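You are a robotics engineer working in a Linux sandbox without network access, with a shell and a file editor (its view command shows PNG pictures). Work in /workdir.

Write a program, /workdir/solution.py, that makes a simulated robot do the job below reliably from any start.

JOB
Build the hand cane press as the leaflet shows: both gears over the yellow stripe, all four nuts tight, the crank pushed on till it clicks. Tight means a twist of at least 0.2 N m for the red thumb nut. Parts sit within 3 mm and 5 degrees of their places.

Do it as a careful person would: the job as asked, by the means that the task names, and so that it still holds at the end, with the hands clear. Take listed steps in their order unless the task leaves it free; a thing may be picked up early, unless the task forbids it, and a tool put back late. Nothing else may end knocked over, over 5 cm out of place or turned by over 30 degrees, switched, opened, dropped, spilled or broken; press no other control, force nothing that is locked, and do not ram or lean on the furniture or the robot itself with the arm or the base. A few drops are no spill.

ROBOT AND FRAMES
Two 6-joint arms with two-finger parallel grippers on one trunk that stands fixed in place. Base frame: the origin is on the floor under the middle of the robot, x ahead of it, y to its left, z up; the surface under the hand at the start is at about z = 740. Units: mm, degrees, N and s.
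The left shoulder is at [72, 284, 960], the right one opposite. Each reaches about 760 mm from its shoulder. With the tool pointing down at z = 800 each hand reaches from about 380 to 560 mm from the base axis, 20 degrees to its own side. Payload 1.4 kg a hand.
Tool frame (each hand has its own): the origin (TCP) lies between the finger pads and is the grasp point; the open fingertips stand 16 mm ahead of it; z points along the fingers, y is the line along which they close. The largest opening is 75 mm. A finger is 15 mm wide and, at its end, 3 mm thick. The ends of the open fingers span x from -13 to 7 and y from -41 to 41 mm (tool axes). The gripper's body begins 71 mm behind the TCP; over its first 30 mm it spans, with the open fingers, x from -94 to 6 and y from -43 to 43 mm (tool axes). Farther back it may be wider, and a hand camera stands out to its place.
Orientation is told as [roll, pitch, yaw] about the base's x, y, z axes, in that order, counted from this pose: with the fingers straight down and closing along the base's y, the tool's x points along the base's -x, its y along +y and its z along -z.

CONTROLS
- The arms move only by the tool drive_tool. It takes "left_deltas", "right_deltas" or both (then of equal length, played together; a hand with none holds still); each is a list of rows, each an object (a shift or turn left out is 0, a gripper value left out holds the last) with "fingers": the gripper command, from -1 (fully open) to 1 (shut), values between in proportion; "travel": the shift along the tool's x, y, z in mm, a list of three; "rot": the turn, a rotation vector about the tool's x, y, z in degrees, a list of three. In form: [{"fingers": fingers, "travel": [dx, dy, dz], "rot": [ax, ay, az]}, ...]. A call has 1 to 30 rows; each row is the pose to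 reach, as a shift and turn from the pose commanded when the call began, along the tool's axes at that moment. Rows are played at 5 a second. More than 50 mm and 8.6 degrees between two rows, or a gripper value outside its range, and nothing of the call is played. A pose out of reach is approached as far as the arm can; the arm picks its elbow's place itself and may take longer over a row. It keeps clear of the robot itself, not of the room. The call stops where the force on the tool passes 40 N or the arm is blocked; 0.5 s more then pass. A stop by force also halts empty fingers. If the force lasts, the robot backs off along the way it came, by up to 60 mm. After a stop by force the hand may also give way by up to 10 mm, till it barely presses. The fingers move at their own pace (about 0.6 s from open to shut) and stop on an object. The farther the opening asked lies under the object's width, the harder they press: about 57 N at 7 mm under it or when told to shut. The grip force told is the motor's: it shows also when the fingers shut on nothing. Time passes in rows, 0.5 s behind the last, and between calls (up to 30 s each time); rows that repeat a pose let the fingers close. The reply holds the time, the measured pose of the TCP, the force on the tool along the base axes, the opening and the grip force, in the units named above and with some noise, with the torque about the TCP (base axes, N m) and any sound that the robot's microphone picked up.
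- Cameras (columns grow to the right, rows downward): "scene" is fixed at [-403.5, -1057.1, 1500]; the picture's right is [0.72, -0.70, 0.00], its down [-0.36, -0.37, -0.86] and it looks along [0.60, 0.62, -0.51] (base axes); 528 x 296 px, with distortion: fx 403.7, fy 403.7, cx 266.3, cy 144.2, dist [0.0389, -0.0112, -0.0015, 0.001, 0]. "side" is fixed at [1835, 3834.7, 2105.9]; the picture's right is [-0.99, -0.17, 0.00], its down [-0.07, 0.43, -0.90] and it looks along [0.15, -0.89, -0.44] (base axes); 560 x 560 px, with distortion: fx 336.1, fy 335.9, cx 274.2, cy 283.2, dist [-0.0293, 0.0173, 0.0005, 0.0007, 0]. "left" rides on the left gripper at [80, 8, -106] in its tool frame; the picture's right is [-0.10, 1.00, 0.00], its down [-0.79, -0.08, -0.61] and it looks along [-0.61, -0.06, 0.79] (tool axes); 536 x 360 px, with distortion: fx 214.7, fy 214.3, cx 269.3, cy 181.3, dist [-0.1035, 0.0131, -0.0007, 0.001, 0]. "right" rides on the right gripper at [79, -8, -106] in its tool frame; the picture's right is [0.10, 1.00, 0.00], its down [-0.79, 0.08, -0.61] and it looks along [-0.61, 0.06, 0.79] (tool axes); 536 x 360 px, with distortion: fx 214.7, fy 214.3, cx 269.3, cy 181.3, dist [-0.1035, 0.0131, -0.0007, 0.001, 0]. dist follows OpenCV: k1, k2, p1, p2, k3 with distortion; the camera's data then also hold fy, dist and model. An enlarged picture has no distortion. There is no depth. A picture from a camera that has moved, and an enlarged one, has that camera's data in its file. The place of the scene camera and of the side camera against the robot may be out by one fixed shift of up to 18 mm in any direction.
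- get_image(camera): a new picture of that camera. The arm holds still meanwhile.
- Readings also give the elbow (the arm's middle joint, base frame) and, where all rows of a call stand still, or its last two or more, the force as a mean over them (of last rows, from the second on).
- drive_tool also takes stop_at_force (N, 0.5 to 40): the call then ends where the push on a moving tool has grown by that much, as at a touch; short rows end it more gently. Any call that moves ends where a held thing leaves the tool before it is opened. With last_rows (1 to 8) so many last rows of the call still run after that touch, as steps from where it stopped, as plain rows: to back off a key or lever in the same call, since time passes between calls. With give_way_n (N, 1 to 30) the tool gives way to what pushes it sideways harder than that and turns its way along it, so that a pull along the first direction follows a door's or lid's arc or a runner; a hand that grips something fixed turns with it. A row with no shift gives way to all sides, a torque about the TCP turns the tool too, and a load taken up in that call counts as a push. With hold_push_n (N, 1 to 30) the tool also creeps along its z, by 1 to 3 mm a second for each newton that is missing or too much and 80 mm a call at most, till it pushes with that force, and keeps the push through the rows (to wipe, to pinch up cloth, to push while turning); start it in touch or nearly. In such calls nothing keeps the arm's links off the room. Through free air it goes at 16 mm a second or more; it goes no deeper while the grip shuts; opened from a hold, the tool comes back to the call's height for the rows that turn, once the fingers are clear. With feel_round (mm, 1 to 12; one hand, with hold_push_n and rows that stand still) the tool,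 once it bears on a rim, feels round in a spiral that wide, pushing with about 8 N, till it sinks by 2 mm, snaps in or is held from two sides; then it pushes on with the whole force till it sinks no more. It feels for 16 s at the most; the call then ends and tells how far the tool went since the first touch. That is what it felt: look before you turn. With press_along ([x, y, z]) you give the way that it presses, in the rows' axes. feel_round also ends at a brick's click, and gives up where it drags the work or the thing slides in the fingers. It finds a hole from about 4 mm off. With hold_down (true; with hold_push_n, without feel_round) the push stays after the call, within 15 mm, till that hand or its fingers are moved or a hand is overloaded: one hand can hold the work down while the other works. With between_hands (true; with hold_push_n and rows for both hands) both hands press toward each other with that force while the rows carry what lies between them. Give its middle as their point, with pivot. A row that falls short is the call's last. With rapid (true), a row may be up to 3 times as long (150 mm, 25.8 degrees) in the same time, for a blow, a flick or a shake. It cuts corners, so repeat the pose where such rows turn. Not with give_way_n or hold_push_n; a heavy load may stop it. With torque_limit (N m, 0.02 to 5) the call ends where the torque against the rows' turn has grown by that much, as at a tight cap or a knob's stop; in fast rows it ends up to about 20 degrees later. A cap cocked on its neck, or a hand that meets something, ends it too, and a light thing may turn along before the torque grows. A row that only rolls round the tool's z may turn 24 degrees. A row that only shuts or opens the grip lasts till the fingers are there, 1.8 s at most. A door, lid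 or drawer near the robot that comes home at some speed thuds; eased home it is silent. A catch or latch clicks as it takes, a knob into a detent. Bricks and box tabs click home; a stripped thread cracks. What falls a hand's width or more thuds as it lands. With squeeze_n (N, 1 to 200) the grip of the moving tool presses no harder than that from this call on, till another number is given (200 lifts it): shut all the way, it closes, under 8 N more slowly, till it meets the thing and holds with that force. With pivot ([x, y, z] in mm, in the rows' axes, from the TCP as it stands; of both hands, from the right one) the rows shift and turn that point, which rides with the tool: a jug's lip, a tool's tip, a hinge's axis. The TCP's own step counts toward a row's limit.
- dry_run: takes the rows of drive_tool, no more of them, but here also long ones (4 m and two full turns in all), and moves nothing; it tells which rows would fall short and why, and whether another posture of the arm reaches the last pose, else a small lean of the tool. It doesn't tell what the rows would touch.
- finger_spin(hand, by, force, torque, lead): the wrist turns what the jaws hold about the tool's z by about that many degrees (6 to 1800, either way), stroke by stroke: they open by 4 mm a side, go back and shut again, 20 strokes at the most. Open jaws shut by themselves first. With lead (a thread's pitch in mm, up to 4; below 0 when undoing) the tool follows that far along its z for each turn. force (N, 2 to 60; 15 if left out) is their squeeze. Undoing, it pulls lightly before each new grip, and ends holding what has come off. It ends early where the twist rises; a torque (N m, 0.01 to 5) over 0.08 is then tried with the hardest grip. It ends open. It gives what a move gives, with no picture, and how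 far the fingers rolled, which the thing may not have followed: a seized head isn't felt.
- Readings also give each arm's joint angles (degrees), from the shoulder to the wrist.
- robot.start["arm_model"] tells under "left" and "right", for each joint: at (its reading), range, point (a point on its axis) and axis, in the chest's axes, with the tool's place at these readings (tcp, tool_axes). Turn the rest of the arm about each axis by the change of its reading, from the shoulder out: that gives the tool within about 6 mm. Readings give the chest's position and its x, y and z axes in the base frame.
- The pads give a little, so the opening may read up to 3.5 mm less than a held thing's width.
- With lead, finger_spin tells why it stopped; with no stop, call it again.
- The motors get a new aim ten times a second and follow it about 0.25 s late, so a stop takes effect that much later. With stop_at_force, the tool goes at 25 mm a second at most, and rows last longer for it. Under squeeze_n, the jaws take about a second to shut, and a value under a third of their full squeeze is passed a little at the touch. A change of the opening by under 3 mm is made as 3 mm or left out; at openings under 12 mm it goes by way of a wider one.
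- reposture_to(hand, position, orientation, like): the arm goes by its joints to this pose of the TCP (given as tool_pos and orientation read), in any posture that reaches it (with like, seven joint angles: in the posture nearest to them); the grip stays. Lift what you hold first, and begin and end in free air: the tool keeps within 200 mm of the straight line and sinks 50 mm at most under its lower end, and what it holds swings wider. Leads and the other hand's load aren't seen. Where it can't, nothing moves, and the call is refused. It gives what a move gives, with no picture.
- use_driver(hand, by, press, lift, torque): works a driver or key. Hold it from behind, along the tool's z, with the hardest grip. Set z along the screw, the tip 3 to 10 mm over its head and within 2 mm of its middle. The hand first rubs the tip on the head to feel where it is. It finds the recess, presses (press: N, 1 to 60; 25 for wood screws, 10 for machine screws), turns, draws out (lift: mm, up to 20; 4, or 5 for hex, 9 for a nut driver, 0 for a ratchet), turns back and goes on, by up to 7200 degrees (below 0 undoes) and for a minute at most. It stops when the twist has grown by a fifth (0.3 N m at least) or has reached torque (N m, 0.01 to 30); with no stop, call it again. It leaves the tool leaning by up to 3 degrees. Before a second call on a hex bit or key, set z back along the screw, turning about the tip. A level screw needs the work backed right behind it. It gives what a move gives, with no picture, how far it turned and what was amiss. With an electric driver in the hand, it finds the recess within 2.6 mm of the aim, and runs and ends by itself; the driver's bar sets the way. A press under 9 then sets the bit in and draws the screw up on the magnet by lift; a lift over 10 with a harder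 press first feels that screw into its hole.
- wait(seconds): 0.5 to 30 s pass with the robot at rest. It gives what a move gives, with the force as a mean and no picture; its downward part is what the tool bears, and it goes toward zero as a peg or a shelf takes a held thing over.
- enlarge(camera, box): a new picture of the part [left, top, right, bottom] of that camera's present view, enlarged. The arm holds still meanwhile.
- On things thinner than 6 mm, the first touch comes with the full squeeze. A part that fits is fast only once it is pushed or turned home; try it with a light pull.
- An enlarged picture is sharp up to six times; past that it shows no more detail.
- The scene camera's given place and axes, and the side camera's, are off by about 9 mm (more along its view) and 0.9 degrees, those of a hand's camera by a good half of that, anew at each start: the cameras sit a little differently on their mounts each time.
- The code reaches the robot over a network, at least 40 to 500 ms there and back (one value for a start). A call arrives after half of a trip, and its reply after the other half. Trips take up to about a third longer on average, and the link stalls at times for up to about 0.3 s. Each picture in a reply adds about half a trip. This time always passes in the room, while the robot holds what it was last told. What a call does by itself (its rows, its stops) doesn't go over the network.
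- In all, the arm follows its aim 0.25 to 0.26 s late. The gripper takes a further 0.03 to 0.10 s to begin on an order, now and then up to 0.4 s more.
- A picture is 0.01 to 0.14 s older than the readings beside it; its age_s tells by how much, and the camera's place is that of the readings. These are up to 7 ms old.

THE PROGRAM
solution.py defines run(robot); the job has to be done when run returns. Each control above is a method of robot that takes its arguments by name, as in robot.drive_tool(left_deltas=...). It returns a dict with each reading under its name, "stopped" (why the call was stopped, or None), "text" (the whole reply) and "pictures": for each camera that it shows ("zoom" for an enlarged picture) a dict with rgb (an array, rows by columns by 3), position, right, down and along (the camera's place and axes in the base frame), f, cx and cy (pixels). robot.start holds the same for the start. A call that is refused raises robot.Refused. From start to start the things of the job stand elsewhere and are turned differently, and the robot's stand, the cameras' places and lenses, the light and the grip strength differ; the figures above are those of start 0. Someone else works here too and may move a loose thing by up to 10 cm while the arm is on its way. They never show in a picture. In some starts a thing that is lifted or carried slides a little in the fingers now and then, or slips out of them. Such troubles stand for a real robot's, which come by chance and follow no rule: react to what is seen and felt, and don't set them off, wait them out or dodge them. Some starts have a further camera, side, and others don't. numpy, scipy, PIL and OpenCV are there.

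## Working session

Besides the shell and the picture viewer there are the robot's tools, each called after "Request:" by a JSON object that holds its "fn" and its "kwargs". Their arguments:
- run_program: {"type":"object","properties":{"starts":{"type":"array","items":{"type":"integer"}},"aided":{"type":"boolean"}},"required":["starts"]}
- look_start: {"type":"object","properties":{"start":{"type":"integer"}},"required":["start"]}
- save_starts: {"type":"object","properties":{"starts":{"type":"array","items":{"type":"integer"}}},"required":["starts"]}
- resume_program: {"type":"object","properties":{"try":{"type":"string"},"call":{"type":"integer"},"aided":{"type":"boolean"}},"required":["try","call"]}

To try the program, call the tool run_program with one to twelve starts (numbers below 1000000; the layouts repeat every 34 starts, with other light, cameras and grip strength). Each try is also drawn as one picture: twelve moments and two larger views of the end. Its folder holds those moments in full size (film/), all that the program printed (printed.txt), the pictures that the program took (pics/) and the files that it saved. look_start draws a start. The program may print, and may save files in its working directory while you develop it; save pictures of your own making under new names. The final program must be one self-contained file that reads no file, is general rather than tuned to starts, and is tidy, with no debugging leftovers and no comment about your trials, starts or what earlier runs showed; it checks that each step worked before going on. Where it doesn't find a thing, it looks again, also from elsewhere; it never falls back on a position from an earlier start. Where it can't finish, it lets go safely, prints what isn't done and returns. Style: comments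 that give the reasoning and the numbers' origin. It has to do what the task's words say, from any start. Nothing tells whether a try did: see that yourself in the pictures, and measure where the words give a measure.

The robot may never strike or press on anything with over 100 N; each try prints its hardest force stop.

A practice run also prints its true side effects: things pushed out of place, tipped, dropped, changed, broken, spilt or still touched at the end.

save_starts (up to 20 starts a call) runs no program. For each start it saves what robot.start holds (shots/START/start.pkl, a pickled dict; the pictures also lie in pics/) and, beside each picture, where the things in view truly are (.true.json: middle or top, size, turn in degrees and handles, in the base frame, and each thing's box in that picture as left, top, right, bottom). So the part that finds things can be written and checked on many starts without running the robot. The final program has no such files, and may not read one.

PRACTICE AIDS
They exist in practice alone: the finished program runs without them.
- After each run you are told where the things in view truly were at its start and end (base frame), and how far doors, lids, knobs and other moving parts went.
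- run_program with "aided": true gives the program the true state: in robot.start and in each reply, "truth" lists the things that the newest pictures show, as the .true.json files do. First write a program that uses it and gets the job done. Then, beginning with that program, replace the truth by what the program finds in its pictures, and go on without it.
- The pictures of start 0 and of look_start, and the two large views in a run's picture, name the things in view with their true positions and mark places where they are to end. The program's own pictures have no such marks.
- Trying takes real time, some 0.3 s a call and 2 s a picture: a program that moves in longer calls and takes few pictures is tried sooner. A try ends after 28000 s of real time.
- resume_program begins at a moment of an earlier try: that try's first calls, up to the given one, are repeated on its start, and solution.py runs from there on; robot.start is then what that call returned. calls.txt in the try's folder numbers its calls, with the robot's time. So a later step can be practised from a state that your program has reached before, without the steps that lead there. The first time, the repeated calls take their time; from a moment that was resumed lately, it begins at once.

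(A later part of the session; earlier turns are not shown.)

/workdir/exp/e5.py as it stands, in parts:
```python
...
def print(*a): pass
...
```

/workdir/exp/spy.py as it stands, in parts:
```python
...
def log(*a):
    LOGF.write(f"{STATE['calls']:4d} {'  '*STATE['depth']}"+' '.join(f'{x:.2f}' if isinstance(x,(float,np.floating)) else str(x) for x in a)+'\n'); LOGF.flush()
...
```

```bash
cd /workdir && python3 tools/sum.py 029 | cut -c1-900; for d in runs/029_*; do echo $d $(grep TRUTH $d/log.txt | tail -1 | cut -c1-700); done | head -12; ls runs/029_start35
```

```text
start35 survey@52 near@91[drag] s0_0@154[snag] s1_0@199 s2_0@231 s2_1@476[put snag14 M:nogo put] s3_0@530[snag2] s4_0@564 s4_1@616[put] s5_0@664[snag] s6_0@695[snag] s6_1@724 s7_0@750 s7_1@774 s8_0@891 s8_1@1027 s8_2@1147[gone miss] s8_3@1284 s9_0@1329[snag2] s10_0@1377[snap] [] cpu 74.34 rss 591 02:49:09
start36 survey@52 near@89[drag] s0_0@142 s1_0@184 s2_0@220 s2_1@253 s3_0@363[snag7] s4_0@397 s4_1@432 s5_0@466 s6_0@488 s6_1@519 s7_0@551 s7_1@580 s8_0@704 s8_1@847 s8_2@979[snag2] s8_3@1109[put] s9_0@1134 s10_0@1203[M:slid put snap] [] cpu 67.71 rss 484 02:41:19
start37 survey@52 near@107[put drag] s0_0@156 s1_0@201 s2_0@240 s2_1@291[put] s3_0@329 s4_0@369 s4_1@418[put] s5_0@453 s6_0@482 s6_1@506 s7_0@536 s7_1@615[put miss2 put] s8_0@761[snag2] s8_1@915[snag3] s8_2@1053 s8_3@1183 s9_0@1218[snag] s10_0@1273[put snap] [] cpu 68.10 rss 532 02:55:39
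start38 survey@52 near@105[put drag] s0_0@168[snag] s1_0@213 s2_0@240 s2_1@268 s3_0@382[snag6] s4_0@419 s4_1@549[snag8] s5_0@585 s6_0@630[gone miss snag] s6_1@656 s7_0@691[snag] s7_1@728[snag] s8_0@844 s8_1@1029[snag] s8_2@1143 s8_3@1377[put thud M:stud] s9_0@1404 s10_0@1514[put snag M:click put snap] [] cpu 93.81 rss 592 02:58:22
start39 survey@74 near@125[put drag] s0_0@512[snag9 M:slid put snag6 M:slid put snag4] s1_0@574[M:slip] s2_0@637[M:frame put] s2_1@669 s3_0@727[snag2] s4_0@762 s4_1@827[miss put] s5_0@864 s6_0@889 s6_1@916 s7_0@940 s7_1@969 s8_0@1101 s8_1@1243 s8_2@1371[snag2] s8_3@1508[miss put thud M:frame7 UNF:the] s9_0@1773[snag14 M:nogo put snag] s10_0@1825[snap] [] cpu 115.98 rss 587 03:04:59
start43 survey@74 near@110[drag] s0_0@180[M:slip snag] s1_0@236[snag] s2_0@269 s2_1@306 s3_0@345 s4_0@381 s4_1@434[put] s5_0@466 s6_0@493 s6_1@517 s7_0@562[M:slip put] s7_1@586 s8_0@710 s8_1@872[snag2] s8_2@989 s8_3@1141[miss put] s9_0@1190 s10_0@1247[snap] [] cpu 90.63 rss 524 02:48:54
start44 survey@52 near@83[drag] s0_0@167[snag4] s1_0@212 s2_0@244 s2_1@282 s3_0@319 s4_0@356 s4_1@435[snag M:slid put] s5_0@468 s6_0@494 s6_1@519 s7_0@546 s7_1@572 s8_0@706 s8_1@883[snag] s8_2@1006 s8_3@1156[snag2] s9_0@1205[snag2] s10_0@1343[put snag M:click put snag2 snap] [] cpu 64.18 rss 454 02:50:48
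start46 survey@55 near@106[put drag] s0_0@160 s1_0@204 s2_0@229 s2_1@259 s3_0@300 s4_0@332 s4_1@366 s5_0@401 s6_0@428 s6_1@453 s7_0@483 s7_1@522[thud M:slip] s8_0@631 s8_1@733[M:frame7 UNF:the] s8_2@830[M:frame6 M:stud UNF:the] s8_3@928[M:frame7 UNF:the] s9_0@966 s10_0@1015[snap] [] cpu 177.43 rss 592 02:28:22
start51 survey@52 near@107[put drag] s0_0@243[snag3 M:slid put] s1_0@288 s2_0@314 s2_1@551[put snag14 M:nogo put] s3_0@588 s4_0@619 s4_1@653 s5_0@685 s6_0@715 s6_1@739 s7_0@766 s7_1@792 s8_0@913[snag] s8_1@1065[snag2] ['snag', 'M:tight', 'M:tight', 'M:tight', 'CRASH'] cpu 71.01 rss 579 02:27:59
start55 survey@52 near@100[gone miss put drag] s0_0@161[M:slip] s1_0@234[snag3] s2_0@260 s2_1@329[M:slip2 put gone miss] s3_0@365 s4_0@393 s4_1@442[put] s5_0@474 s6_0@499 s6_1@526 s7_0@552 s7_1@577 s8_0@694 s8_1@802 s8_2@936 s8_3@1055 s9_0@1097[put] s10_0@1159[put snap] [] cpu 70.01 rss 539 02:37:45
runs/029_start35 1384 TRUTH [432.0, 39.0] -89.00 short[-10,0,72]y-90t90 long-[2,-1,126]y-90t90 juice[0,-1,28]y0t0 pulp[-1,-2,29]y0t0 feed[-1,-58,100]y0t0 brass[-65,0,59]y0t0 white[64,-1,100]y0t0 black[64,-1,140]y0t0 clamp[65,-1,161]y-1t0 brass[64,0,59]y0t0 white[-65,-1,100]y0t180 black[-65,0,140]y0t0 clamp[-63,-1,161]y0t0 red[-65,-30,176]y3t0 red[-64,30,176]y-57t0
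runs/029_start36 1210 TRUTH [439.0, 93.0] -87.00 short[-7,-1,72]y-90t90 long-[3,0,126]y-90t90 juice[1,-1,28]y0t0 pulp[1,-2,29]y0t0 feed[-1,-60,100]y0t0 brass[-63,-1,59]y0t0 white[-64,-1,100]y0t0 black[64,0,140]y0t0 clamp[-62,-1,161]y0t0 brass[65,1,59]y0t0 white[64,0,100]y0t0 black[-64,0,140]y0t0 clamp[65,-1,161]y0t0 red[-64,-30,176]y49t0 red[64,-30,176]y-58t0
runs/029_start37 1280 TRUTH [433.0, 140.0] -86.00 short[-7,0,72]y-90t90 long-[3,0,126]y-90t90 juice[1,-1,28]y0t0 pulp[2,-2,29]y-1t0 feed[-1,-59,100]y0t0 brass[-64,0,59]y0t0 white[-64,-1,100]y0t0 black[-64,-1,140]y0t0 clamp[-63,-1,161]y-1t0 brass[64,1,59]y0t0 white[64,1,100]y0t0 black[64,0,140]y0t0 clamp[65,-2,161]y-1t0 red[-64,-30,176]y-30t0 red[64,-31,176]y-27t0
runs/029_start38 1521 TRUTH [444.0, 42.0] -88.00 short[-9,0,72]y-90t90 long-[3,0,126]y-90t90 juice[0,-1,28]y0t0 pulp[-2,-1,29]y0t0 feed[-1,-59,100]y0t0 brass[-64,0,59]y0t0 white[-64,0,100]y0t0 black[-64,0,140]y0t0 clamp[65,-1,161]y-1t0 brass[65,0,59]y0t0 white[65,-1,100]y0t0 black[64,0,140]y0t0 clamp[-63,-1,161]y0t0 red[64,30,176]y2t0 red[64,-30,176]y-26t0
runs/029_start39 1832 TRUTH [456.0, 36.0] -94.00 short[-9,1,72]y-90t90 long-[3,0,126]y89t90 juice[2,0,28]y0t0 pulp[1,-2,29]y0t0 feed[1,-58,100]y-1t0 brass[-64,2,59]y0t0 white[-64,2,100]y-1t0 black[-64,2,140]y0t0 clamp[-62,0,161]y-1t0 brass[65,1,59]y0t0 white[65,0,100]y-1t0 black[64,-1,140]y0t0 clamp[65,0,161]y0t0 red[65,30,176]y-69t0
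runs/029_start43 1254 TRUTH [448.0, 42.0] -88.00 short[-8,-1,72]y-90t90 long-[2,0,126]y-90t90 juice[-2,-2,28]y0t0 pulp[-2,-2,29]y0t0 feed[0,-59,100]y0t0 brass[-64,0,59]y0t0 white[-65,0,100]y0t0 black[-65,0,140]y0t0 clamp[-63,-1,161]y0t0 brass[64,-1,59]y0t0 white[64,0,100]y0t0 black[64,0,140]y0t0 clamp[63,-1,161]y0t0 red[64,30,176]y55t0 red[-64,30,176]y-60t0
runs/029_start44 1350 TRUTH [431.0, 80.0] -86.00 short[-8,1,72]y-89t90 long-[3,0,126]y-90t90 juice[-2,-1,28]y1t0 pulp[0,1,29]y1t0 feed[0,-58,100]y1t0 brass[-64,-1,59]y1t0 white[-65,0,100]y0t0 black[-65,1,140]y0t0 clamp[-64,-2,161]y0t0 brass[64,1,59]y1t0 white[64,0,100]y0t0 black[64,1,140]y0t0 clamp[63,0,161]y0t0 red[63,31,176]y-19t0 red[64,-30,176]y-87t0
runs/029_start46 1022 TRUTH [438.0, -10.0] -90.00 short[-9,0,72]y-90t90 long-[3,0,126]y-90t90 juice[-1,-1,28]y1t0 pulp[1,-1,29]y1t0 feed[-1,-60,100]y0t0 brass[-64,0,59]y0t0 white[65,0,100]y0t0 black[-64,0,140]y0t0 clamp[-63,-1,161]y0t0 brass[65,0,59]y0t0 white[-64,0,100]y0t0 black[64,0,140]y0t0 clamp[65,-1,161]y0t0 red[64,-30,176]y-14t0 red[71,-3,176]y-35t180
runs/029_start51 1065 TRUTH [434.0, -16.0] -90.00 short[-7,0,72]y-90t90 long-[5,0,126]y-89t90 juice[0,0,28]y0t0 pulp[-2,-1,29]y1t0 brass[-65,0,59]y0t0 white[-65,-1,100]y1t0 black[-65,0,140]y0t0 clamp[-63,-1,161]y0t0 brass[64,0,59]y0t0 white[64,1,100]y0t0 black[63,0,140]y1t0 clamp[65,-1,161]y0t0 red[64,30,176]y86t0
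runs/029_start55 1166 TRUTH [447.0, 193.0] -86.00 short[-6,0,72]y-90t90 long-[3,0,126]y-90t90 juice[-1,-1,28]y1t0 pulp[-1,-1,29]y0t0 feed[1,-59,100]y1t0 brass[-63,0,59]y0t0 white[65,0,100]y0t0 black[64,1,140]y1t0 clamp[63,0,161]y0t0 brass[64,1,59]y0t0 white[-64,-1,100]y0t0 black[-64,-1,140]y0t0 clamp[-63,-1,161]y0t0 red[-63,-30,176]y-13t0 red[64,-30,176]y-74t0
calls.txt
ck
film
film.png
log.txt
ov
pics
printed.txt
solution.py
trace.pkl
```

View /workdir/runs/029_start35/film.png

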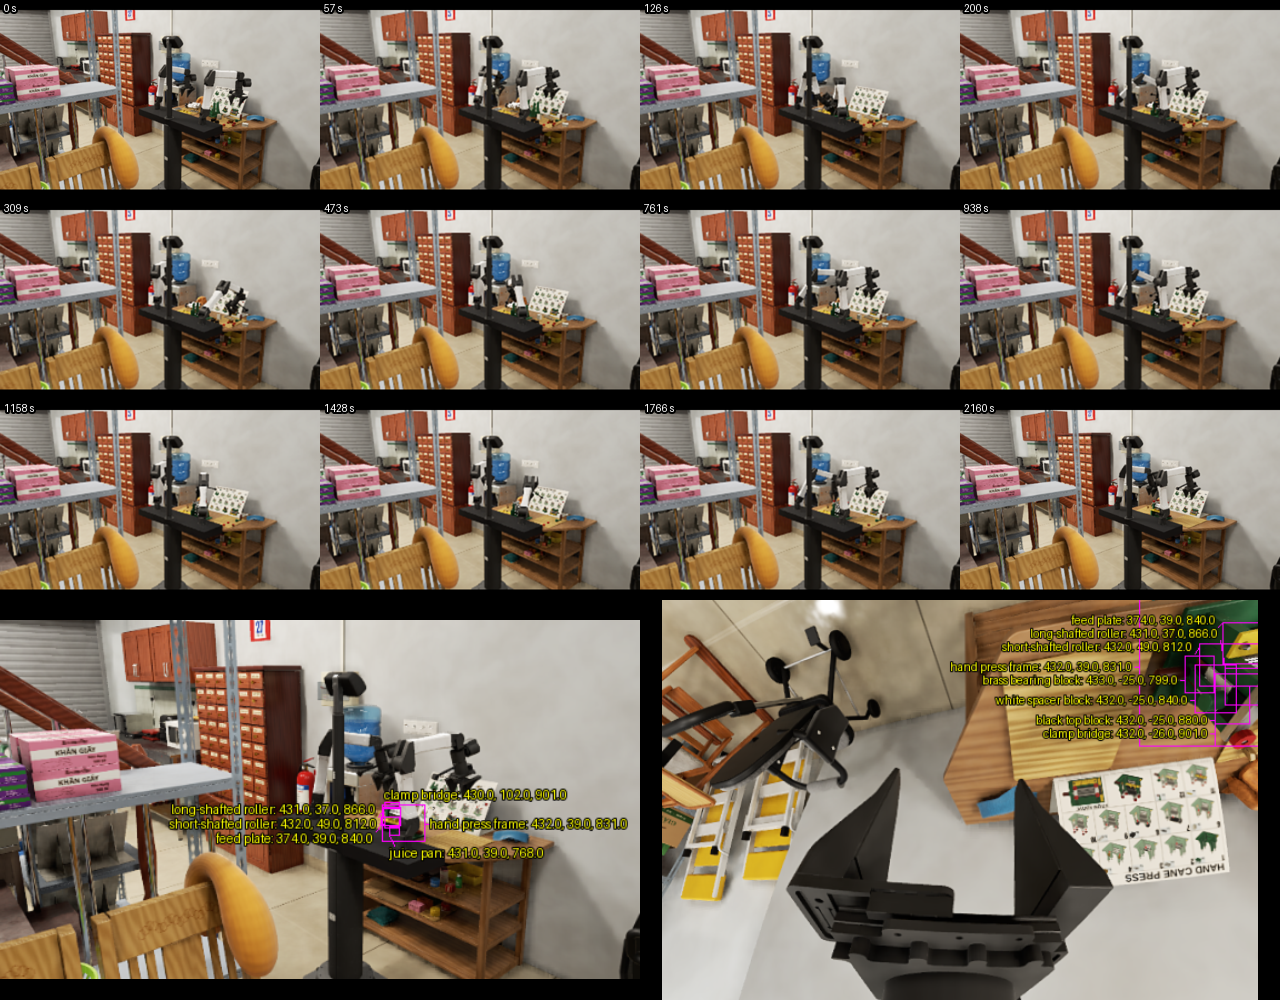

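```bash
cd /workdir && cat tools/lg.sh; tools/lg.sh 029_start46 631 700 'xxxx' 170 | head -120
```

```text
#!/bin/bash
# lg.sh RUN from to [grep -v pattern] [width]
awk -v a=$2 -v b=$3 '$1>=a && $1<=b' /workdir/runs/$1/log.txt | grep -vE "${4:-@@@}" | sed 's/  */ /g; s/\[ /[/g; s/ \]/]/g' | cut -c1-${5:-150}
 631 play 3 {} True M [0.03, -0.05, -0.01] F [-8. -4.4 -3.2] lag [0.4 0.8 -0.6 -0.4 0.4 0.1]
 631 right glide [409.6 -65.9 954.2] miss [-0.5 -0.9 -2.1 -0.1 0.2 -0.1] F [-8. -4.4 -3.2] open 42.20
 631 screw_down -> None
 631 fit_one -> None
 631 TRUTH [438.0, -10.0] -90.00 short[-9,0,72]y-90t90 long-[5,-1,126]y-90t90 juice[-1,-1,28]y1t0 pulp[1,-1,29]y1t0 brass[-64,0,59]y0t0 white[64,-1,100]y0t0 black[-63,-1,
 631 CHECKPOINT s8_0 call 631 t 1099.20 cpu 64.92 rss 592 02:13:12
 631 empty_hands
 631 empty_hands -> None
 631 fit_one (nut>[64. 30. 175.],nut>[-64. 30. 175.],nut>[64. -30. 175.],nut>[-64. -30. 175.])
 631 put_in (nut>[64. 30. 175.],nut>[-64. 30. 175.],nut>[-64. -30. 175.])
 631 fetch (nut>[64. 30. 175.],nut>[-64. 30. 175.],nut>[-64. -30. 175.])
 631 take nut@[445.3 -305.6 756.1] -1 .
 632 right arch [0.8 26.4 107.5 32. 13.2 42.3] miss [0.7 4.7 -2.8 0.2 0.2 0.3] dq [0.62, 0.64, -0.28, -0.03, -0.09, 0.41]
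 632 inspect right nut@[445.3 -305.6 756.1]
 633 best crank 0.79 0.86 [-2.8 3.6 1. 2.7 2. -0.1]
 634 best nut 0.89 1.00 [0.8 -0.6 -1.4 -1.7 -0.5 -0.]
 634 inspect -> True
 635 right glide [440.8 -305.1 825.1] miss [-3.1 2.1 -4.5 0.1 0.6 0.1] F [5.5 -0.8 -1.8] open 35.90
 636 right glide [440.1 -305.7 765.1] miss [-2.4 0.4 -1.3 -0.1 0.3 0.1] F [-0.2 0.6 2.9] open 35.90
 637 right settle [440.1 -305.7 765.1] miss [-0.9 0.4 -1.9 -0. -0. -0.2] F [-0.1 0.3 0.6] open 35.90
 638 right grip 0 -> 24.10 53.4 moved [0. -0.1 0.1 -0. 0. -0.]
 639 right glide [439.3 -305.4 823.3] miss [0.7 -0.5 1.4 -0. 0. -0.1] F [-0.4 0.6 -2.7] open 24.10
 639 check_hold right
 640 best nut 0.89 0.61 [0.1 0.1 1.1 0.4 0. 0.1]
 640 check_hold -> True
 640 take -> (64,6)
 640 fetch -> (right,nut>[64. 30. 175.],0.00)
 640 insert right nut>[64. 30. 175.] 0.00
 641 right arch [31.6 38.2 58. 66.2 10.3 28.3] miss [-1.5 -0.3 -1.4 0.1 0.1 0.2] dq [0.01, -0.45, 1.04, -0.56, -0.19, -0.15]
 641 sight right T[436.2 1.6 740.]
 642 fit ['frame'] 0.47 282 [0.5 -1.5 0.4 -0.2 -1.2 0.]
 642 fit ['frame'] 0.31 406 [-4.3 -8.1 6.4 -1.1 1. -1.]
 642 fit ['frame'] 0.22 252 [1.6 0.1 -0.5 0.1 -0.3 0.3]
 642 fit ['frame'] 0.30 375 [-0.9 -6.9 6.7 -0.9 1.2 -1.5]
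 642 fit ['frame'] 0.20 373 [-0.1 -0.7 1.9 0.2 -0.1 -0.1]
 642 fit ['frame'] 0.27 408 [1.7 -6.3 3.4 -0. -2.1 -3.5]
 642 fit ['frame'] 0.18 335 [0.7 -2. -0.3 -0.9 -0.4 -0.3]
 642 sight -> T[436.7 0.1 740.4]
 642 check_hold right T[436.7 0.1 740.4]
 643 best nut 0.90 0.60 [0.1 -0. -0.1 -0.1 0.1 0.1]
 643 check_hold -> True
 644 right glide [460.4 -62.4 942.3] miss [0. 0. -4.4 -0.5 0.5 -0.2] F [6.6 3.6 0.2] open 24.10
 644 line_up right T[64. 30. 193.5] T[436.7 0.1 740.4]
 644 sight right T[436.7 0.1 740.4] 2.50
 645 fit ['frame'] 0.55 259 [0.6 -0.2 2. 0.1 -0.5 0.3]
 645 fit ['frame'] 0.49 270 [0.9 -5.4 5. -2.4 0.5 1.]
 645 fit ['frame'] 0.33 255 [0.2 1.1 -1.3 -0. 0.6 1.1]
 645 fit ['frame'] 0.36 532 [2.4 3.7 2.4 2.9 -0.9 3.9]
 645 fit ['frame'] 0.24 518 [0.1 0.4 0.6 0.1 -0.1 0.3]
 645 fit ['frame'] 0.38 315 [-0.5 1.7 -2.9 0.2 0.5 4.4]
 645 fit ['frame'] 0.28 316 [-0.8 -0.5 -0.8 -0.1 0.3 -0.]
 645 sight -> T[437.2 -0.1 742.3]
 645 check_hold right T[437.2 -0.1 742.3]
 646 best nut 0.89 0.60 [0.1 0. -0. -0.1 -0.1 -0.]
 646 check_hold -> True
 647 right glide [459.4 -62.7 944.4] miss [-0.4 0.5 -3.5 -0.1 0.3 0.1] F [3.1 2.2 0.2] open 24.10
 648 right settle [459.4 -62.7 944.4] miss [-0.3 -0.1 -1.4 -0. 0.2 0.1] F [1.3 -0.2 0.2] open 24.10
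 648 sight right T[437.2 -0.1 742.3] 2.50
 649 fit ['frame'] 0.54 255 [0.7 -1.2 0.1 0. 0.1 -0.]
 649 fit ['frame'] 0.45 310 [-1.5 -5.3 1.4 -2.2 0.6 -0.2]
 649 fit ['frame'] 0.27 264 [1. 0.8 -1. 0.2 -0.3 -0.1]
 649 fit ['frame'] 0.34 502 [-2. 2.1 -2.6 3.3 2.1 -2.]
 649 fit ['frame'] 0.21 486 [-0.9 -0.3 0.7 0. 0.8 -0.3]
 649 fit ['frame'] 0.40 301 [5.7 0.3 -0.5 -0.5 -1.7 1.]
 649 fit ['frame'] 0.25 314 [-0.2 0.9 -0.3 0.5 0. -0.3]
 649 sight -> T[437.9 -1.3 742.4]
 649 check_hold right T[437.9 -1.3 742.4]
 650 best nut 0.89 0.60 [0. 0. -0. 0.1 0.1 -0.]
 650 check_hold -> True
 653 right settle [460.3 -64.1 944.5] miss [-0.5 -0.5 0.7 0. 0.1 0.1] F [2. 1.8 1.3] open 24.10
 653 line_up -> T[437.9 -1.3 742.4]
 653 HELD line_up [64.5 29.5 194.2] [-0.1 0. 0.1] F [2. 1.8 1.3]
 653 advance right T[464.3 -63.9 936.9] T[464.6 -63.9 925.9]
 654 right glide [460.6 -64.1 933.5] miss [-0.8 -0.4 3.7 0. 0.1 0.1] F [6.1 4.3 4.5] open 24.10
 655 right rattle [460.6 -64.1 933.5] miss [-2. -0.5 3.5 0.2 -0.2 -0.1] F [0.1 1. 1.7] open 24.10
 656 right rattle [460.6 -64.1 933.5] miss [-2.1 -0.1 3. -0.1 0. 0.2] F [-1.5 -0.6 5.2] open 24.10
 656 advance -> True
 656 insert -> T[437.9 -1.3 742.4]
 656 HELD insert [64. 28. 185.5] [-0. -0.1 0.2] F [-1.5 -0.6 5.2]
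 656 let_go right 3
 658 right grip 32.10 -> 32.20 0.1 moved [-0.1 0.2 0.1 0. 0. 0.]
 658 let_go -> None
 659 put_in -> (right,nut>[64. 30. 175.])
 659 screw_down nut>[64. 30. 175.]
 660 play 2 {} True M [0.08, 0.01, 0.03] F [-7.4 -7.3 -4.5] lag [-0.2 2.3 -4.3 -0.5 0.1 -0.1]
 660 right arch [36.2 45.2 46.2 82.7 29.5 78.] miss [-0.2 -1.4 1.2 -0.2 0. -0.1] dq [-0.07, -0.02, -0.24, 0.4, 0.14, 0.02]
 660 sight right T[436.2 1.6 740.]
 661 fit ['frame'] 0.34 92 [2.1 0.5 3. -0. -1.2 0.4]
 661 fit ['frame'] 0.31 163 [6. 3.8 -2.3 1.9 -1.5 0.9]
 661 fit ['frame'] 0.23 162 [0.2 -0.2 -0.3 0.2 0.3 -0.1]
 661 fit ['frame'] 0.26 188 [-3.6 6.7 -4.3 3.1 4.6 1.]
 661 fit ['frame'] 0.18 190 [-0.3 0.6 -1.6 -0.4 1. 0.4]
 661 fit ['frame'] 0.40 106 [2.4 -3.9 6.5 -0.2 -0.7 1.9]
 661 fit ['frame'] 0.22 112 [0.7 1.1 -0.7 0.2 -0.2 0.1]
 661 MISHAP the frame is not where it was
 661 empty_hands
 661 empty_hands -> None
 661 review_frame
 661 view_frame left 20 50 0
 662 right arch [-20. -8. 92. 78. 0. 0.] miss [-0.9 -1.3 0. -0.1 -0.5 0.2] dq [-0.42, -0.5, 0.49, -0.45, -0.27, -0.55]
 663 left arch [-45.8 16. 80.2 67.6 -7.7 -24.7] miss [-0.5 -3. 0.1 0.1 0.2 0.] dq [-0.37, 0.65, -0.9, 0.5, -0.08, -0.37]
 664 fit ['frame'] 0.75 586 [-4.5 0.9 -1.3 0.6 1.9 -0.2]
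 664 fit ['frame'] 0.66 578 [1.9 -0.4 -1.7 -0.4 -1.6 -0.2]
 664 view_frame -> True
 664 view_frame left 60 45 0
 665 left arch [-29.4 8. 93.1 58.8 11.5 28.5] miss [-0.2 -0.4 -0.1 0.2 -0.2 -0.2] dq [-0.2, -0.05, 0.07, -0.08, -0.24, 0.05]
 666 fit ['frame'] 0.76 692 [5. 1.3 6.4 -0.4 -0. 0.4]
 666 fit ['frame'] 0.68 650 [-0.3 -0. -0. -0.1 0.2 -0.1]
 666 view_frame -> True
 666 view_frame right 20 50 0
 667 left arch [20. -8. 92. 78. 0. 0.] miss [-3.7 1.2 2.4 0.3 -0.4 0.] dq [0.46, -0.94, 0.27, 0.15, -0.02, 0.46]
 668 right arch [46.5 15.8 78.2 69.7 7.9 25.4] miss [1. 1.6 3.7 0.3 -0.3 -0.1] dq [0.08, 0.16, -1.01, 0.45, 0.08, 0.12]
 669 fit ['frame'] 0.74 571 [-2.8 -2.6 -2.9 -0.7 1.3 0.3]
 669 fit ['frame'] 0.68 555 [0.7 0.3 -0.6 0.7 -1.3 0.]
 669 view_frame -> True
 669 view_frame right 60 45 0
 670 right arch [29.3 7.2 92. 60.8 -11.5 -28.7] miss [-1.5 0.5 2.1 0.1 -0.3 0.3] dq [0.2, -0.47, 0.1, 0.09, -0.0, -0.12]
 671 fit ['frame'] 0.74 637 [1.8 2.3 0.9 1.2 -0.3 -0.1]
 671 fit ['frame'] 0.63 649 [-0.5 -1.1 -0.3 -0.5 0.1 0.1]
 671 view_frame -> True
```

```bash
cd /workdir && cat tools/ovs.py; python3 tools/ovs.py 029 46:642,646,650,661,664,669
```

```text
import sys,glob; sys.path.insert(0,'/workdir/tools')
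from dev import *
r=sys.argv[1]; sel=[]
for a in sys.argv[2:]:
    s,ns=a.split(':')
    for n in ns.split(','):
        lo,hi=(n.split('-')*2)[:2] if '-' not in n else n.split('-')
        sel+=[(f'{s}:{int(f[-8:-4])}',f) for f in sorted(glob.glob(f'/workdir/runs/{r}_start{s}/ov/*.jpg')) if int(lo)<=int(f[-8:-4])<=int(hi)]
nx=1 if len(sel)==1 else 2 if len(sel)<=4 else 3 if len(sel)<=9 else 4; w={1:900,2:640,3:480,4:400}[nx]
mont([cv2.imread(f)[...,::-1] for _,f in sel],nx,w=w,h=w*2//3,flip=False,labels=[n for n,_ in sel])
```

View /workdir/view/a.png

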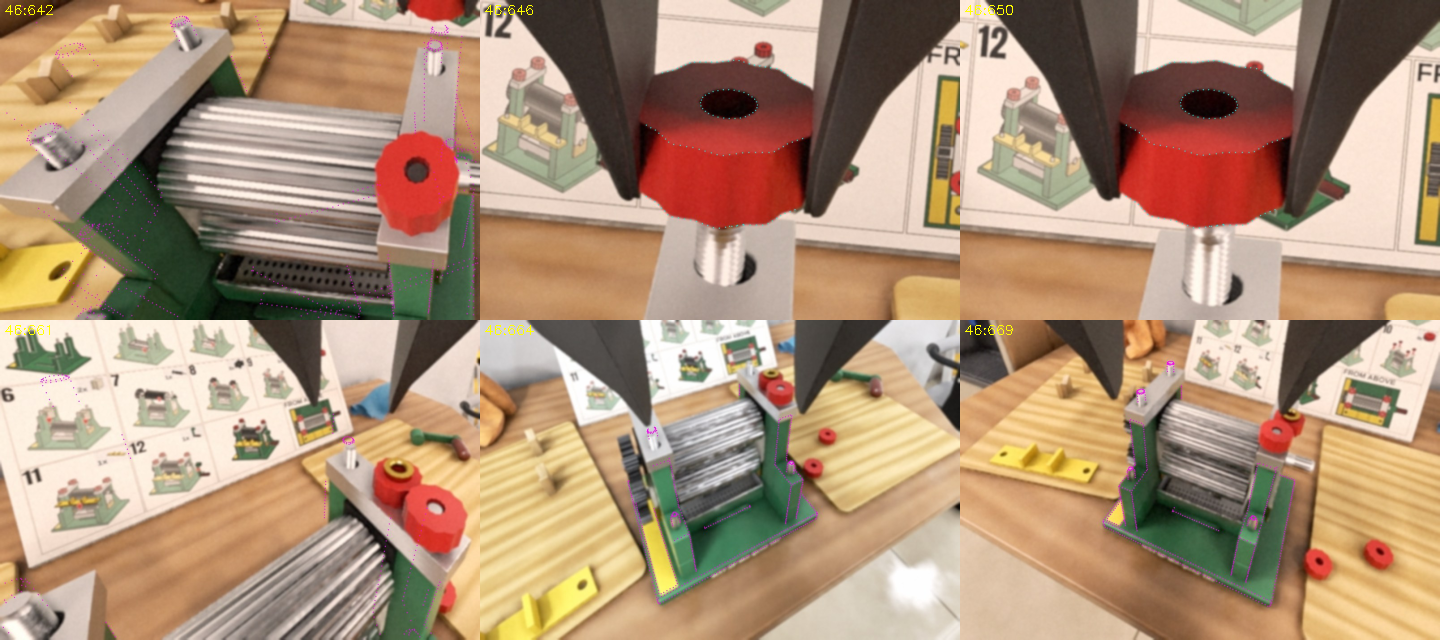

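```bash
cd /workdir && cat > tools/nutstat.py <<'E'
import sys,glob,re
for d in sorted(glob.glob(f'/workdir/runs/{sys.argv[1]}_*')):
    L=open(d+'/log.txt').read().split('\n'); cur=None
    for i,l in enumerate(L):
        w=l.split()
        if len(w)>3 and w[1]=='insert' and w[3].startswith('nut>'): cur=dict(n=w[0],h=w[2][0],ev=[]); 
        if cur is None or len(w)<2: continue
        if w[1]=='advance' and w[2]=='->': cur['ev'].append(w[3][0])
        if len(w)>2 and w[2]=='rattle': cur['ev'].append('r')
        if w[1]=='HELD' and w[2]=='insert': cur['held']=re.sub(r'\s+',' ',l.split('insert')[1])
        if w[1]=='nut_height' and w[2]=='->' and 'h0' not in cur: cur['h0']=w[3]
        if w[1]=='MISHAP' or (w[1]=='screw_down' and w[2]=='->'):
            print(d[-2:],cur['n'],cur['h'],''.join(cur['ev']),cur.get('held'),'h0',cur.get('h0'),w[0],' '.join(w[2:]) if w[1]=='MISHAP' else ''); cur=None
E
python3 tools/nutstat.py 029 | cut -c1-150
```

```text
35 782 r rT  [ 64.7 -28.6 182.7] [ 0.4 -0.1 0.1] F [-5.2 -4. -0.9] h0 8.92 891 
35 899 r rT  [ 64.7 31.2 182.7] [ 0.5 -0.1 -0.2] F [-3.5 -2.5 -0.2] h0 7.70 1027 
35 1040 r rT  [-65.3 -32. 181.1] [-0.5 0.2 0.4] F [-4.2 -8.5 -1.9] h0 9.24 1147 
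35 1155 r rT  [-66.7 29.7 183.2] [0.1 0.2 0.3] F [-1.9 -3. 1.8] h0 7.15 1284 
36 589 r rT  [ 63.6 -30.6 182.7] [ 0.1 0.4 -0. ] F [-2.4 -2.3 1.3] h0 8.04 704 
36 713 r T  [ 63.4 31.3 182.7] [ 0.4 0.1 -0.1] F [8. 5.5 4.3] h0 7.79 847 
36 856 r rrFrrFrT  [-64.3 -31. 185.4] [ 0.4 0.6 -0.1] F [-1.6 -4.4 0.2] h0 3.32 979 
36 1003 l rT  [-63.8 29.2 183.3] [ 0. -0.1 0.2] F [-2.2 0.7 1.2] h0 6.94 1109 
37 625 l rrFrrFrT  [-64.7 30.2 182.8] [0.8 0. 0.2] F [ 4.5 -0.5 2.8] h0 7.05 761 
37 772 r rrFrrFrrFrT  [ 66.3 -30.3 183.1] [-0.5 -0.1 -0.3] F [-2.5 -2.6 0.3] h0 7.74 915 
37 925 r rT  [ 62.8 30.5 182.9] [-0.2 0.2 0.5] F [-6.7 -7.5 -1.9] h0 8.01 1053 
37 1060 l rT  [-63.8 -31.4 183.5] [-0. -0.3 0.2] F [ 0.6 -0.2 2.3] h0 2.03 1183 
38 736 r T  [ 63.7 -29.7 182. ] [ 0.2 -0. 0. ] F [0.7 0.1 1. ] h0 8.79 844 
38 854 r rrFrT  [ 63. 30.5 182.5] [-0.1 -0.1 0.2] F [-4.9 -3.9 -0.4] h0 7.01 1029 
38 1036 r T  [-63.4 -29.3 183.6] [ 0.2 -0.2 -0.1] F [2.6 5.2 1.2] h0 9.58 1143 
38 1167 l T  [-64.2 29.6 183. ] [ 0. -0.1 0.1] F [-3. 0. 1.] h0 None 1191 the fingers missed the nut on its stud
38 1227 l rrT  [-65.7 29.4 182.4] [-0. 0. -0.1] F [-1. 1.3 1.8] h0 6.74 1377 
39 977 r T  [ 63.4 -29.8 182.8] [0. 0.2 0.2] F [-0.3 -0.2 0. ] h0 8.23 1101 
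39 1108 r rT  [ 64. 29.6 182.6] [ 0.2 -0.2 0.1] F [5.9 4. 4.7] h0 7.43 1243 
39 1251 r rrFrrFrT  [-62.9 -30.9 185.1] [0.5 0.2 0.1] F [-0.4 -0.4 3.3] h0 8.33 1371 
39 1398 l T  [-64.5 30.5 184.9] [-0. 0.1 0.3] F [-4.8 0.7 1.7] h0 None 1418 the frame is not where it was
43 594 r rT  [ 64.5 -30.2 183.7] [ 0. -0.3 0. ] F [3.8 2.5 3.5] h0 8.36 710 
43 718 r rrFrrFT  [ 66.2 29.3 184. ] [-0.4 -0.4 -0. ] F [-1.7 -0.8 1.4] h0 7.08 872 
43 880 r rrT  [-63.9 -30.9 181.2] [0. 0.2 0.1] F [1.9 3.2 3.6] h0 9.44 989 
43 1024 l rT  [-63. 30.4 181.9] [ 0.4 -0.3 -0.4] F [-2.6 -1.1 -0.4] h0 7.45 1141 
44 582 r T  [ 65.1 -30.1 183.9] [ 0.1 -0.2 0. ] F [5.4 5.1 5.3] h0 8.05 706 
44 717 r rrFT  [ 64.5 27.4 183.9] [ 0.2 -0. -0.3] F [-6.9 -9.2 -4.2] h0 7.82 883 
44 892 r rT  [-63.6 -30.4 181.3] [-0.3 -0.2 -0.1] F [-1. -3.4 0.6] h0 7.65 1006 
44 1014 r rrFrrFT  [-64. 29.2 184.6] [0.2 0.3 0.1] F [ 2. 2.8 -1. ] h0 7.12 1156 
46 530 r T  [ 64.6 -28.5 183. ] [ 0.3 -0. -0.3] F [8. 5.8 5.9] h0 7.81 631 
46 640 r rrT  [ 64. 28. 185.5] [-0. -0.1 0.2] F [-1.5 -0.6 5.2] h0 None 661 the frame is not where it was
46 839 r rrT  [ 65.7 29.2 185.9] [0.2 0.2 0.1] F [-0.9 -0.2 3. ] h0 None 856 the frame is not where it was
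51 800 r rrFT  [ 64.6 -29.1 185.5] [-0.2 -0.1 0. ] F [2.4 2. 1.2] h0 8.09 913 
51 920 r rrFrrFT  [ 64.5 30.2 183.4] [ 0.8 0. -0.2] F [5.9 2.9 4. ] h0 7.89 1065 
51 1074 r rrFrT  [-63.6 -29.9 184.2] [-0.1 -0. 0.3] F [1.6 1.4 3.9] h0 11.34 1330 a nut does not get tight
55 584 l T  [-64.3 -30.4 183.9] [-0.3 0.2 -0. ] F [3.9 1.4 3. ] h0 7.79 694 
55 701 l T  [ 63.8 -30.1 183.3] [-0. 0. 0.2] F [ 3. -1.5 4.6] h0 8.28 802 
55 809 l T  [-64.5 29.1 182.9] [-0.3 0.1 0. ] F [ 2.4 -0.9 1.3] h0 4.97 936 
55 944 l rT  [ 64.3 28.5 182.6] [-0.4 -0. -0. ] F [ 0.8 -0.3 1.9] h0 7.33 1055 
```

```bash
cd /workdir && tools/lg.sh 029_start51 1065 1300 "fit \[|sight|best|check_hold|grip" 130 | head -90
```

```text
1065 play 3 {} True M [0.02, -0.02, -0.02] F [-5. -1.5 -2.1] lag [0.8 0.5 -0.6 -0.2 0.5 0.]
1065 right glide [468.5 -96.1 960.2] miss [-0.8 -0.5 -2.6 -0.1 0.2 -0.] F [-5. -1.5 -2.1] open 42.10
1065 screw_down -> None
1065 fit_one -> None
1065 TRUTH [434.0, -16.0] -90.00 short[-7,0,72]y-90t90 long-[5,0,126]y-89t90 juice[0,0,28]y0t0 pulp[-2,-1,29]y1t0 brass[-65,0,59]y
1065 CHECKPOINT s8_1 call 1065 t 1530.00 cpu 71.01 rss 579 02:27:59
1065 empty_hands
1065 empty_hands -> None
1065 fit_one (nut>[64. 30. 175.],nut>[-64. 30. 175.],nut>[64. -30. 175.],nut>[-64. -30. 175.])
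1065 put_in (nut>[-64. 30. 175.],nut>[-64. -30. 175.])
1065 fetch (nut>[-64. 30. 175.],nut>[-64. -30. 175.])
1065 take nut@[409.9 -349.6 756.] -1 .
1066 right arch [-6.7 19.2 118.4 25.2 9.6 28.7] miss [-1.3 0.2 -0.6 0. -0.1 -0.4] dq [-0.0, -0.23, 0.51, -0.35, 0.06, 0.35]
1066 inspect right nut@[409.9 -349.6 756.]
1068 inspect -> True
1069 right glide [406.6 -348.9 825.7] miss [-0. 0.6 0. -0. 0. 0.] F [2.1 -1.7 -0.5] open 35.90
1070 right glide [405.9 -349.7 765.7] miss [-0.9 1.8 -1.9 -0.2 -0. -0.] F [0.8 -1.2 3.3] open 35.90
1071 right settle [405.9 -349.7 765.7] miss [-0.9 0.9 -1.2 -0. 0.3 0.] F [0.6 0.4 -0.7] open 35.90
1073 right glide [404.7 -349.2 824.3] miss [1.4 -0.3 1. 0. -0.1 0.] F [0.3 0.7 -2.9] open 24.20
1074 take -> (64,7)
1074 fetch -> (right,nut>[-64. -30. 175.],0.00)
1074 insert right nut>[-64. -30. 175.] 0.00
1075 right arch [45.3 43.8 48. 70.8 10.6 29.3] miss [-2.1 -0.9 -4.7 -0.1 0.2 -0.4] dq [0.08, -0.74, 2.34, -1.31, 0.05, 0.51]
1078 right glide [409.1 36.7 944.] miss [-1.3 0.6 -3.6 0. 0.2 0.1] F [-6.5 -5.7 -2.4] open 24.20
1078 line_up right T[-64. -30. 193.5] T[439.3 -25.5 740.9]
1082 right settle [409.9 35.9 943.9] miss [0.3 -0. 1. 0. -0.1 -0.2] F [-0.2 -0.7 -0.9] open 24.20
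1082 line_up -> T[439.7 -26.4 741.]
1082 HELD line_up [-64. -29.7 194.5] [0.1 0. -0.2] F [-0.2 -0.7 -0.9]
1082 advance right T[412.6 36.8 935.2] T[412.5 36.8 924.2]
1083 right glide [409.7 36. 932.9] miss [1.4 0.7 7.6 0.4 -0.6 0.2] F [6.3 7.8 7.2] open 24.20
1084 right rattle [409.7 36. 932.9] miss [0.9 0.8 7.5 0.8 -0.7 0.1] F [4.1 2.8 6.6] open 24.20
1085 right rattle [409.7 36. 932.9] miss [1.4 0. 6.8 0.7 -0.4 0.1] F [-5.4 -5.7 2.5] open 24.20
1085 advance -> False
1086 right glide [409.9 35.9 943.9] miss [-0.5 -1.1 1.3 0.1 -0.3 -0.1] F [-9.9 -10.1 -5.6] open 24.20
1086 line_up right T[-64.6 -28.1 193.5] T[439.7 -26.4 741.]
1091 right settle [410. 38.1 943.3] miss [0. -1.4 -2.9 -0. 0.3 0.1] F [-0.5 -0.4 -0.9] open 24.20
1091 line_up -> T[438.1 -25. 740.5]
1091 HELD line_up [-63.1 -28. 190.6] [-0.3 -0. 0.1] F [-0.5 -0.4 -0.9]
1091 advance right T[412.8 38.9 934.6] T[412.6 39. 923.6]
1092 right glide [409.9 38.1 937.8] miss [-0.9 0.5 2.6 0.1 -0.1 0.] F [7.1 6.7 5.1] open 24.20
1093 right glide [409.9 38.1 932.3] miss [-0.8 0.1 7.4 0.6 -0.4 0.] F [-4.6 -5.8 -0.6] open 24.20
1094 right rattle [409.9 38.1 932.3] miss [-1.8 -1. 1.8 0. 0.1 0.3] F [1.6 1.4 3.9] open 24.20
1094 advance -> True
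1094 insert -> T[438.1 -25. 740.5]
1094 HELD insert [-63.6 -29.9 184.2] [-0.1 -0. 0.3] F [1.6 1.4 3.9]
1094 let_go right 3
1096 let_go -> None
1097 put_in -> (right,nut>[-64. -30. 175.])
1097 screw_down nut>[-64. -30. 175.]
1098 play 2 {} True M [-0.08, -0.02, -0.1] F [4.3 0. 3.5] lag [-6.4 2.2 -4. 0.6 0.6 0.3]
1098 right arch [-20. -8. 92. 78. 0. 0.] miss [0.9 -0.3 3.8 -0.1 -0.3 0.1] dq [-0.0, 0.19, -1.04, 0.52, -0.04, -0.12]
1099 play 2 {} True M [0.09, 0.0, 0.09] F [2.4 -0.5 1.2] lag [-0.4 -2.4 -4.2 -0.3 0.5 -0.8]
1099 left arch [-36.3 38.6 55.8 82.8 14.7 79.] miss [-1.8 -0.8 1.2 0.3 0.3 -0.1] dq [-0.23, 0.31, -0.79, 0.85, -0.03, -0.18]
1101 play 22 {} True M [-0.05, 0.14, -0.1] F [3.3 -2.2 1.8] lag [0.7 1. -2.6 0.5 0.1 0.5]
1102 nut_height left nut>[-64. -30. 175.] T[438.9 -24.8 737.5] (8.50,4.50,1)
1103 nut_height -> 11.34
1104 play 4 {} True M [0.01, -0.02, 0.01] F [-0.4 -0.6 0.6] lag [1.8 2.1 0.7 -0.1 -0.2 -0.1]
1104 left glide [410.3 38.6 935.7] miss [-0.8 0.1 -3.6 0.3 0.3 -0.1] F [-0.4 -0.6 0.6] open 42.10
1105 nut_height left nut>[-64. -30. 175.] T[440. -23.6 737.] (11.34)
1106 nut_height -> 11.71
1107 play 2 {} True M [0.0, -0.01, 0.0] F [-2.4 0.7 -2.2] lag [2. 1.2 3.3 -0.3 -0.3 0.3]
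1109 play 13 {'torque_limit': 0.3, 'rapid': True} True M [0.0, -0.05, 0.11] F [-1.6 0.4 -0.3] lag [-1.1 -1.8 7.3 -1.2 0.4 -0.7]
1110 play 2 {} True M [0.0, 0.04, 0.06] F [-1.8 0.8 -0.3] lag [-0.5 -0.4 0.1 -0.1 0. -0.1]
1113 play 11 {'rapid': True} True M [-0.07, 0.0, -0.05] F [-5.2 4. -1.9] lag [1.8 0.6 -2.2 0.6 -0.1 0.4]
1115 play 13 {'torque_limit': 0.3, 'rapid': True} True M [0.01, -0.14, 0.11] F [-5.2 3.2 -0.1] lag [-0.2 0.2 2.1 -0.2 0.1 -0.2]
1116 play 2 {} True M [-0.04, -0.09, 0.06] F [-6.3 3.6 -2.1] lag [-0.4 0.2 0.1 0. 0.1 -0.]
1118 play 11 {'rapid': True} True M [-0.05, -0.01, -0.02] F [-5.6 5.4 -2.1] lag [0.4 0.3 -2.4 0.5 0.2 0.3]
1120 play 13 {'torque_limit': 0.3, 'rapid': True} True M [0.02, 0.02, 0.12] F [-0.3 -1.7 -1.4] lag [0.3 1.9 1.1 0.3 0.1 -0.2]
1122 play 11 {'rapid': True} True M [-0.05, 0.05, -0.07] F [1.7 -0.3 -0.1] lag [1.1 1.1 -3.5 0.8 0.2 0.6]
1124 play 13 {'torque_limit': 0.3, 'rapid': True} True M [-0.16, -0.13, 0.12] F [-10.4 6.9 -5.] lag [0.9 2.3 0.8 0.2 0.2 -0.2]
1126 play 11 {'rapid': True} True M [-0.1, 0.02, -0.08] F [-7.2 7.5 -3.3] lag [0.7 1.5 -2. 0.5 0.2 0.5]
1127 nut_height left nut>[-64. -30. 175.] T[438.4 -24.7 736.5] (9.49)
1128 nut_height -> 10.15
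1129 play 2 {} True M [-0.08, 0.0, -0.06] F [-3.4 3.2 -0.9] lag [-0. -0.1 -2.4 0.6 0.3 0.2]
1131 play 13 {'torque_limit': 0.3, 'rapid': True} True M [0.06, 0.05, 0.07] F [-5.2 2.8 -3.5] lag [0. 1.1 1.9 0.1 0.3 -0.6]
1133 play 11 {'rapid': True} True M [-0.02, 0.0, -0.08] F [-5.1 4.5 -2.1] lag [0.5 -0.2 -2.3 0.5 0.1 0.1]
1135 play 13 {'torque_limit': 0.3, 'rapid': True} True M [0.05, 0.0, 0.1] F [-7.3 3.3 -4.9] lag [0.3 1. 2. -0. 0.2 -0.4]
1137 play 11 {'rapid': True} True M [-0.07, 0.01, -0.01] F [-4. 3.2 -2.] lag [0.4 -0.2 -2.8 0.7 0.3 0.2]
1139 play 13 {'torque_limit': 0.3, 'rapid': True} True M [0.13, 0.06, 0.09] F [0.9 -0.7 -1.3] lag [-0.4 0.6 1.6 0. 0.6 -0.4]
1141 play 11 {'rapid': True} True M [-0.06, -0.05, -0.04] F [-6.4 4.4 -2.4] lag [-0. -0.3 -2.6 0.6 0.3 0.4]
1143 play 13 {'torque_limit': 0.3, 'rapid': True} True M [0.0, 0.03, 0.07] F [-3.3 1. -3.] lag [0.1 1.2 1.5 0.1 0.2 -0.4]
1145 play 11 {'rapid': True} True M [-0.02, 0.04, 0.02] F [-3.4 3.5 0.2] lag [0.3 -0.5 -3. 0.6 0.3 0.3]
1146 nut_height left nut>[-64. -30. 175.] T[438.5 -25. 736.7] (7.93)
1147 nut_height -> 7.66
1148 play 2 {} True M [-0.05, 0.03, -0.03] F [-3.9 3.9 -1.4] lag [0.7 -0.4 -3.1 0.6 0.2 0.2]
1150 play 13 {'torque_limit': 0.3, 'rapid': True} True M [0.04, -0.07, 0.11] F [-7.2 3.9 -5.] lag [-0.2 0.4 1.8 0. 0.5 -0.5]
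1152 play 11 {'rapid': True} True M [-0.06, 0.01, -0.05] F [-4.3 4.7 -2.] lag [1.2 -0.4 -2.3 0.5 -0. 0.2]
1154 play 13 {'torque_limit': 0.3, 'rapid': True} True M [0.01, 0.08, 0.09] F [-4.1 1.3 -2.] lag [-0.3 0.5 2. -0.2 0.4 -0.6]
1156 play 11 {'rapid': True} True M [-0.11, -0.05, -0.06] F [-7.7 6.5 -3.5] lag [1.4 0. -2.4 0.7 0. 0.3]
1158 play 13 {'torque_limit': 0.3, 'rapid': True} True M [0.09, 0.07, 0.13] F [-7.1 4.2 -4.2] lag [0.4 0.9 1.6 -0.3 0.5 -0.4]
```

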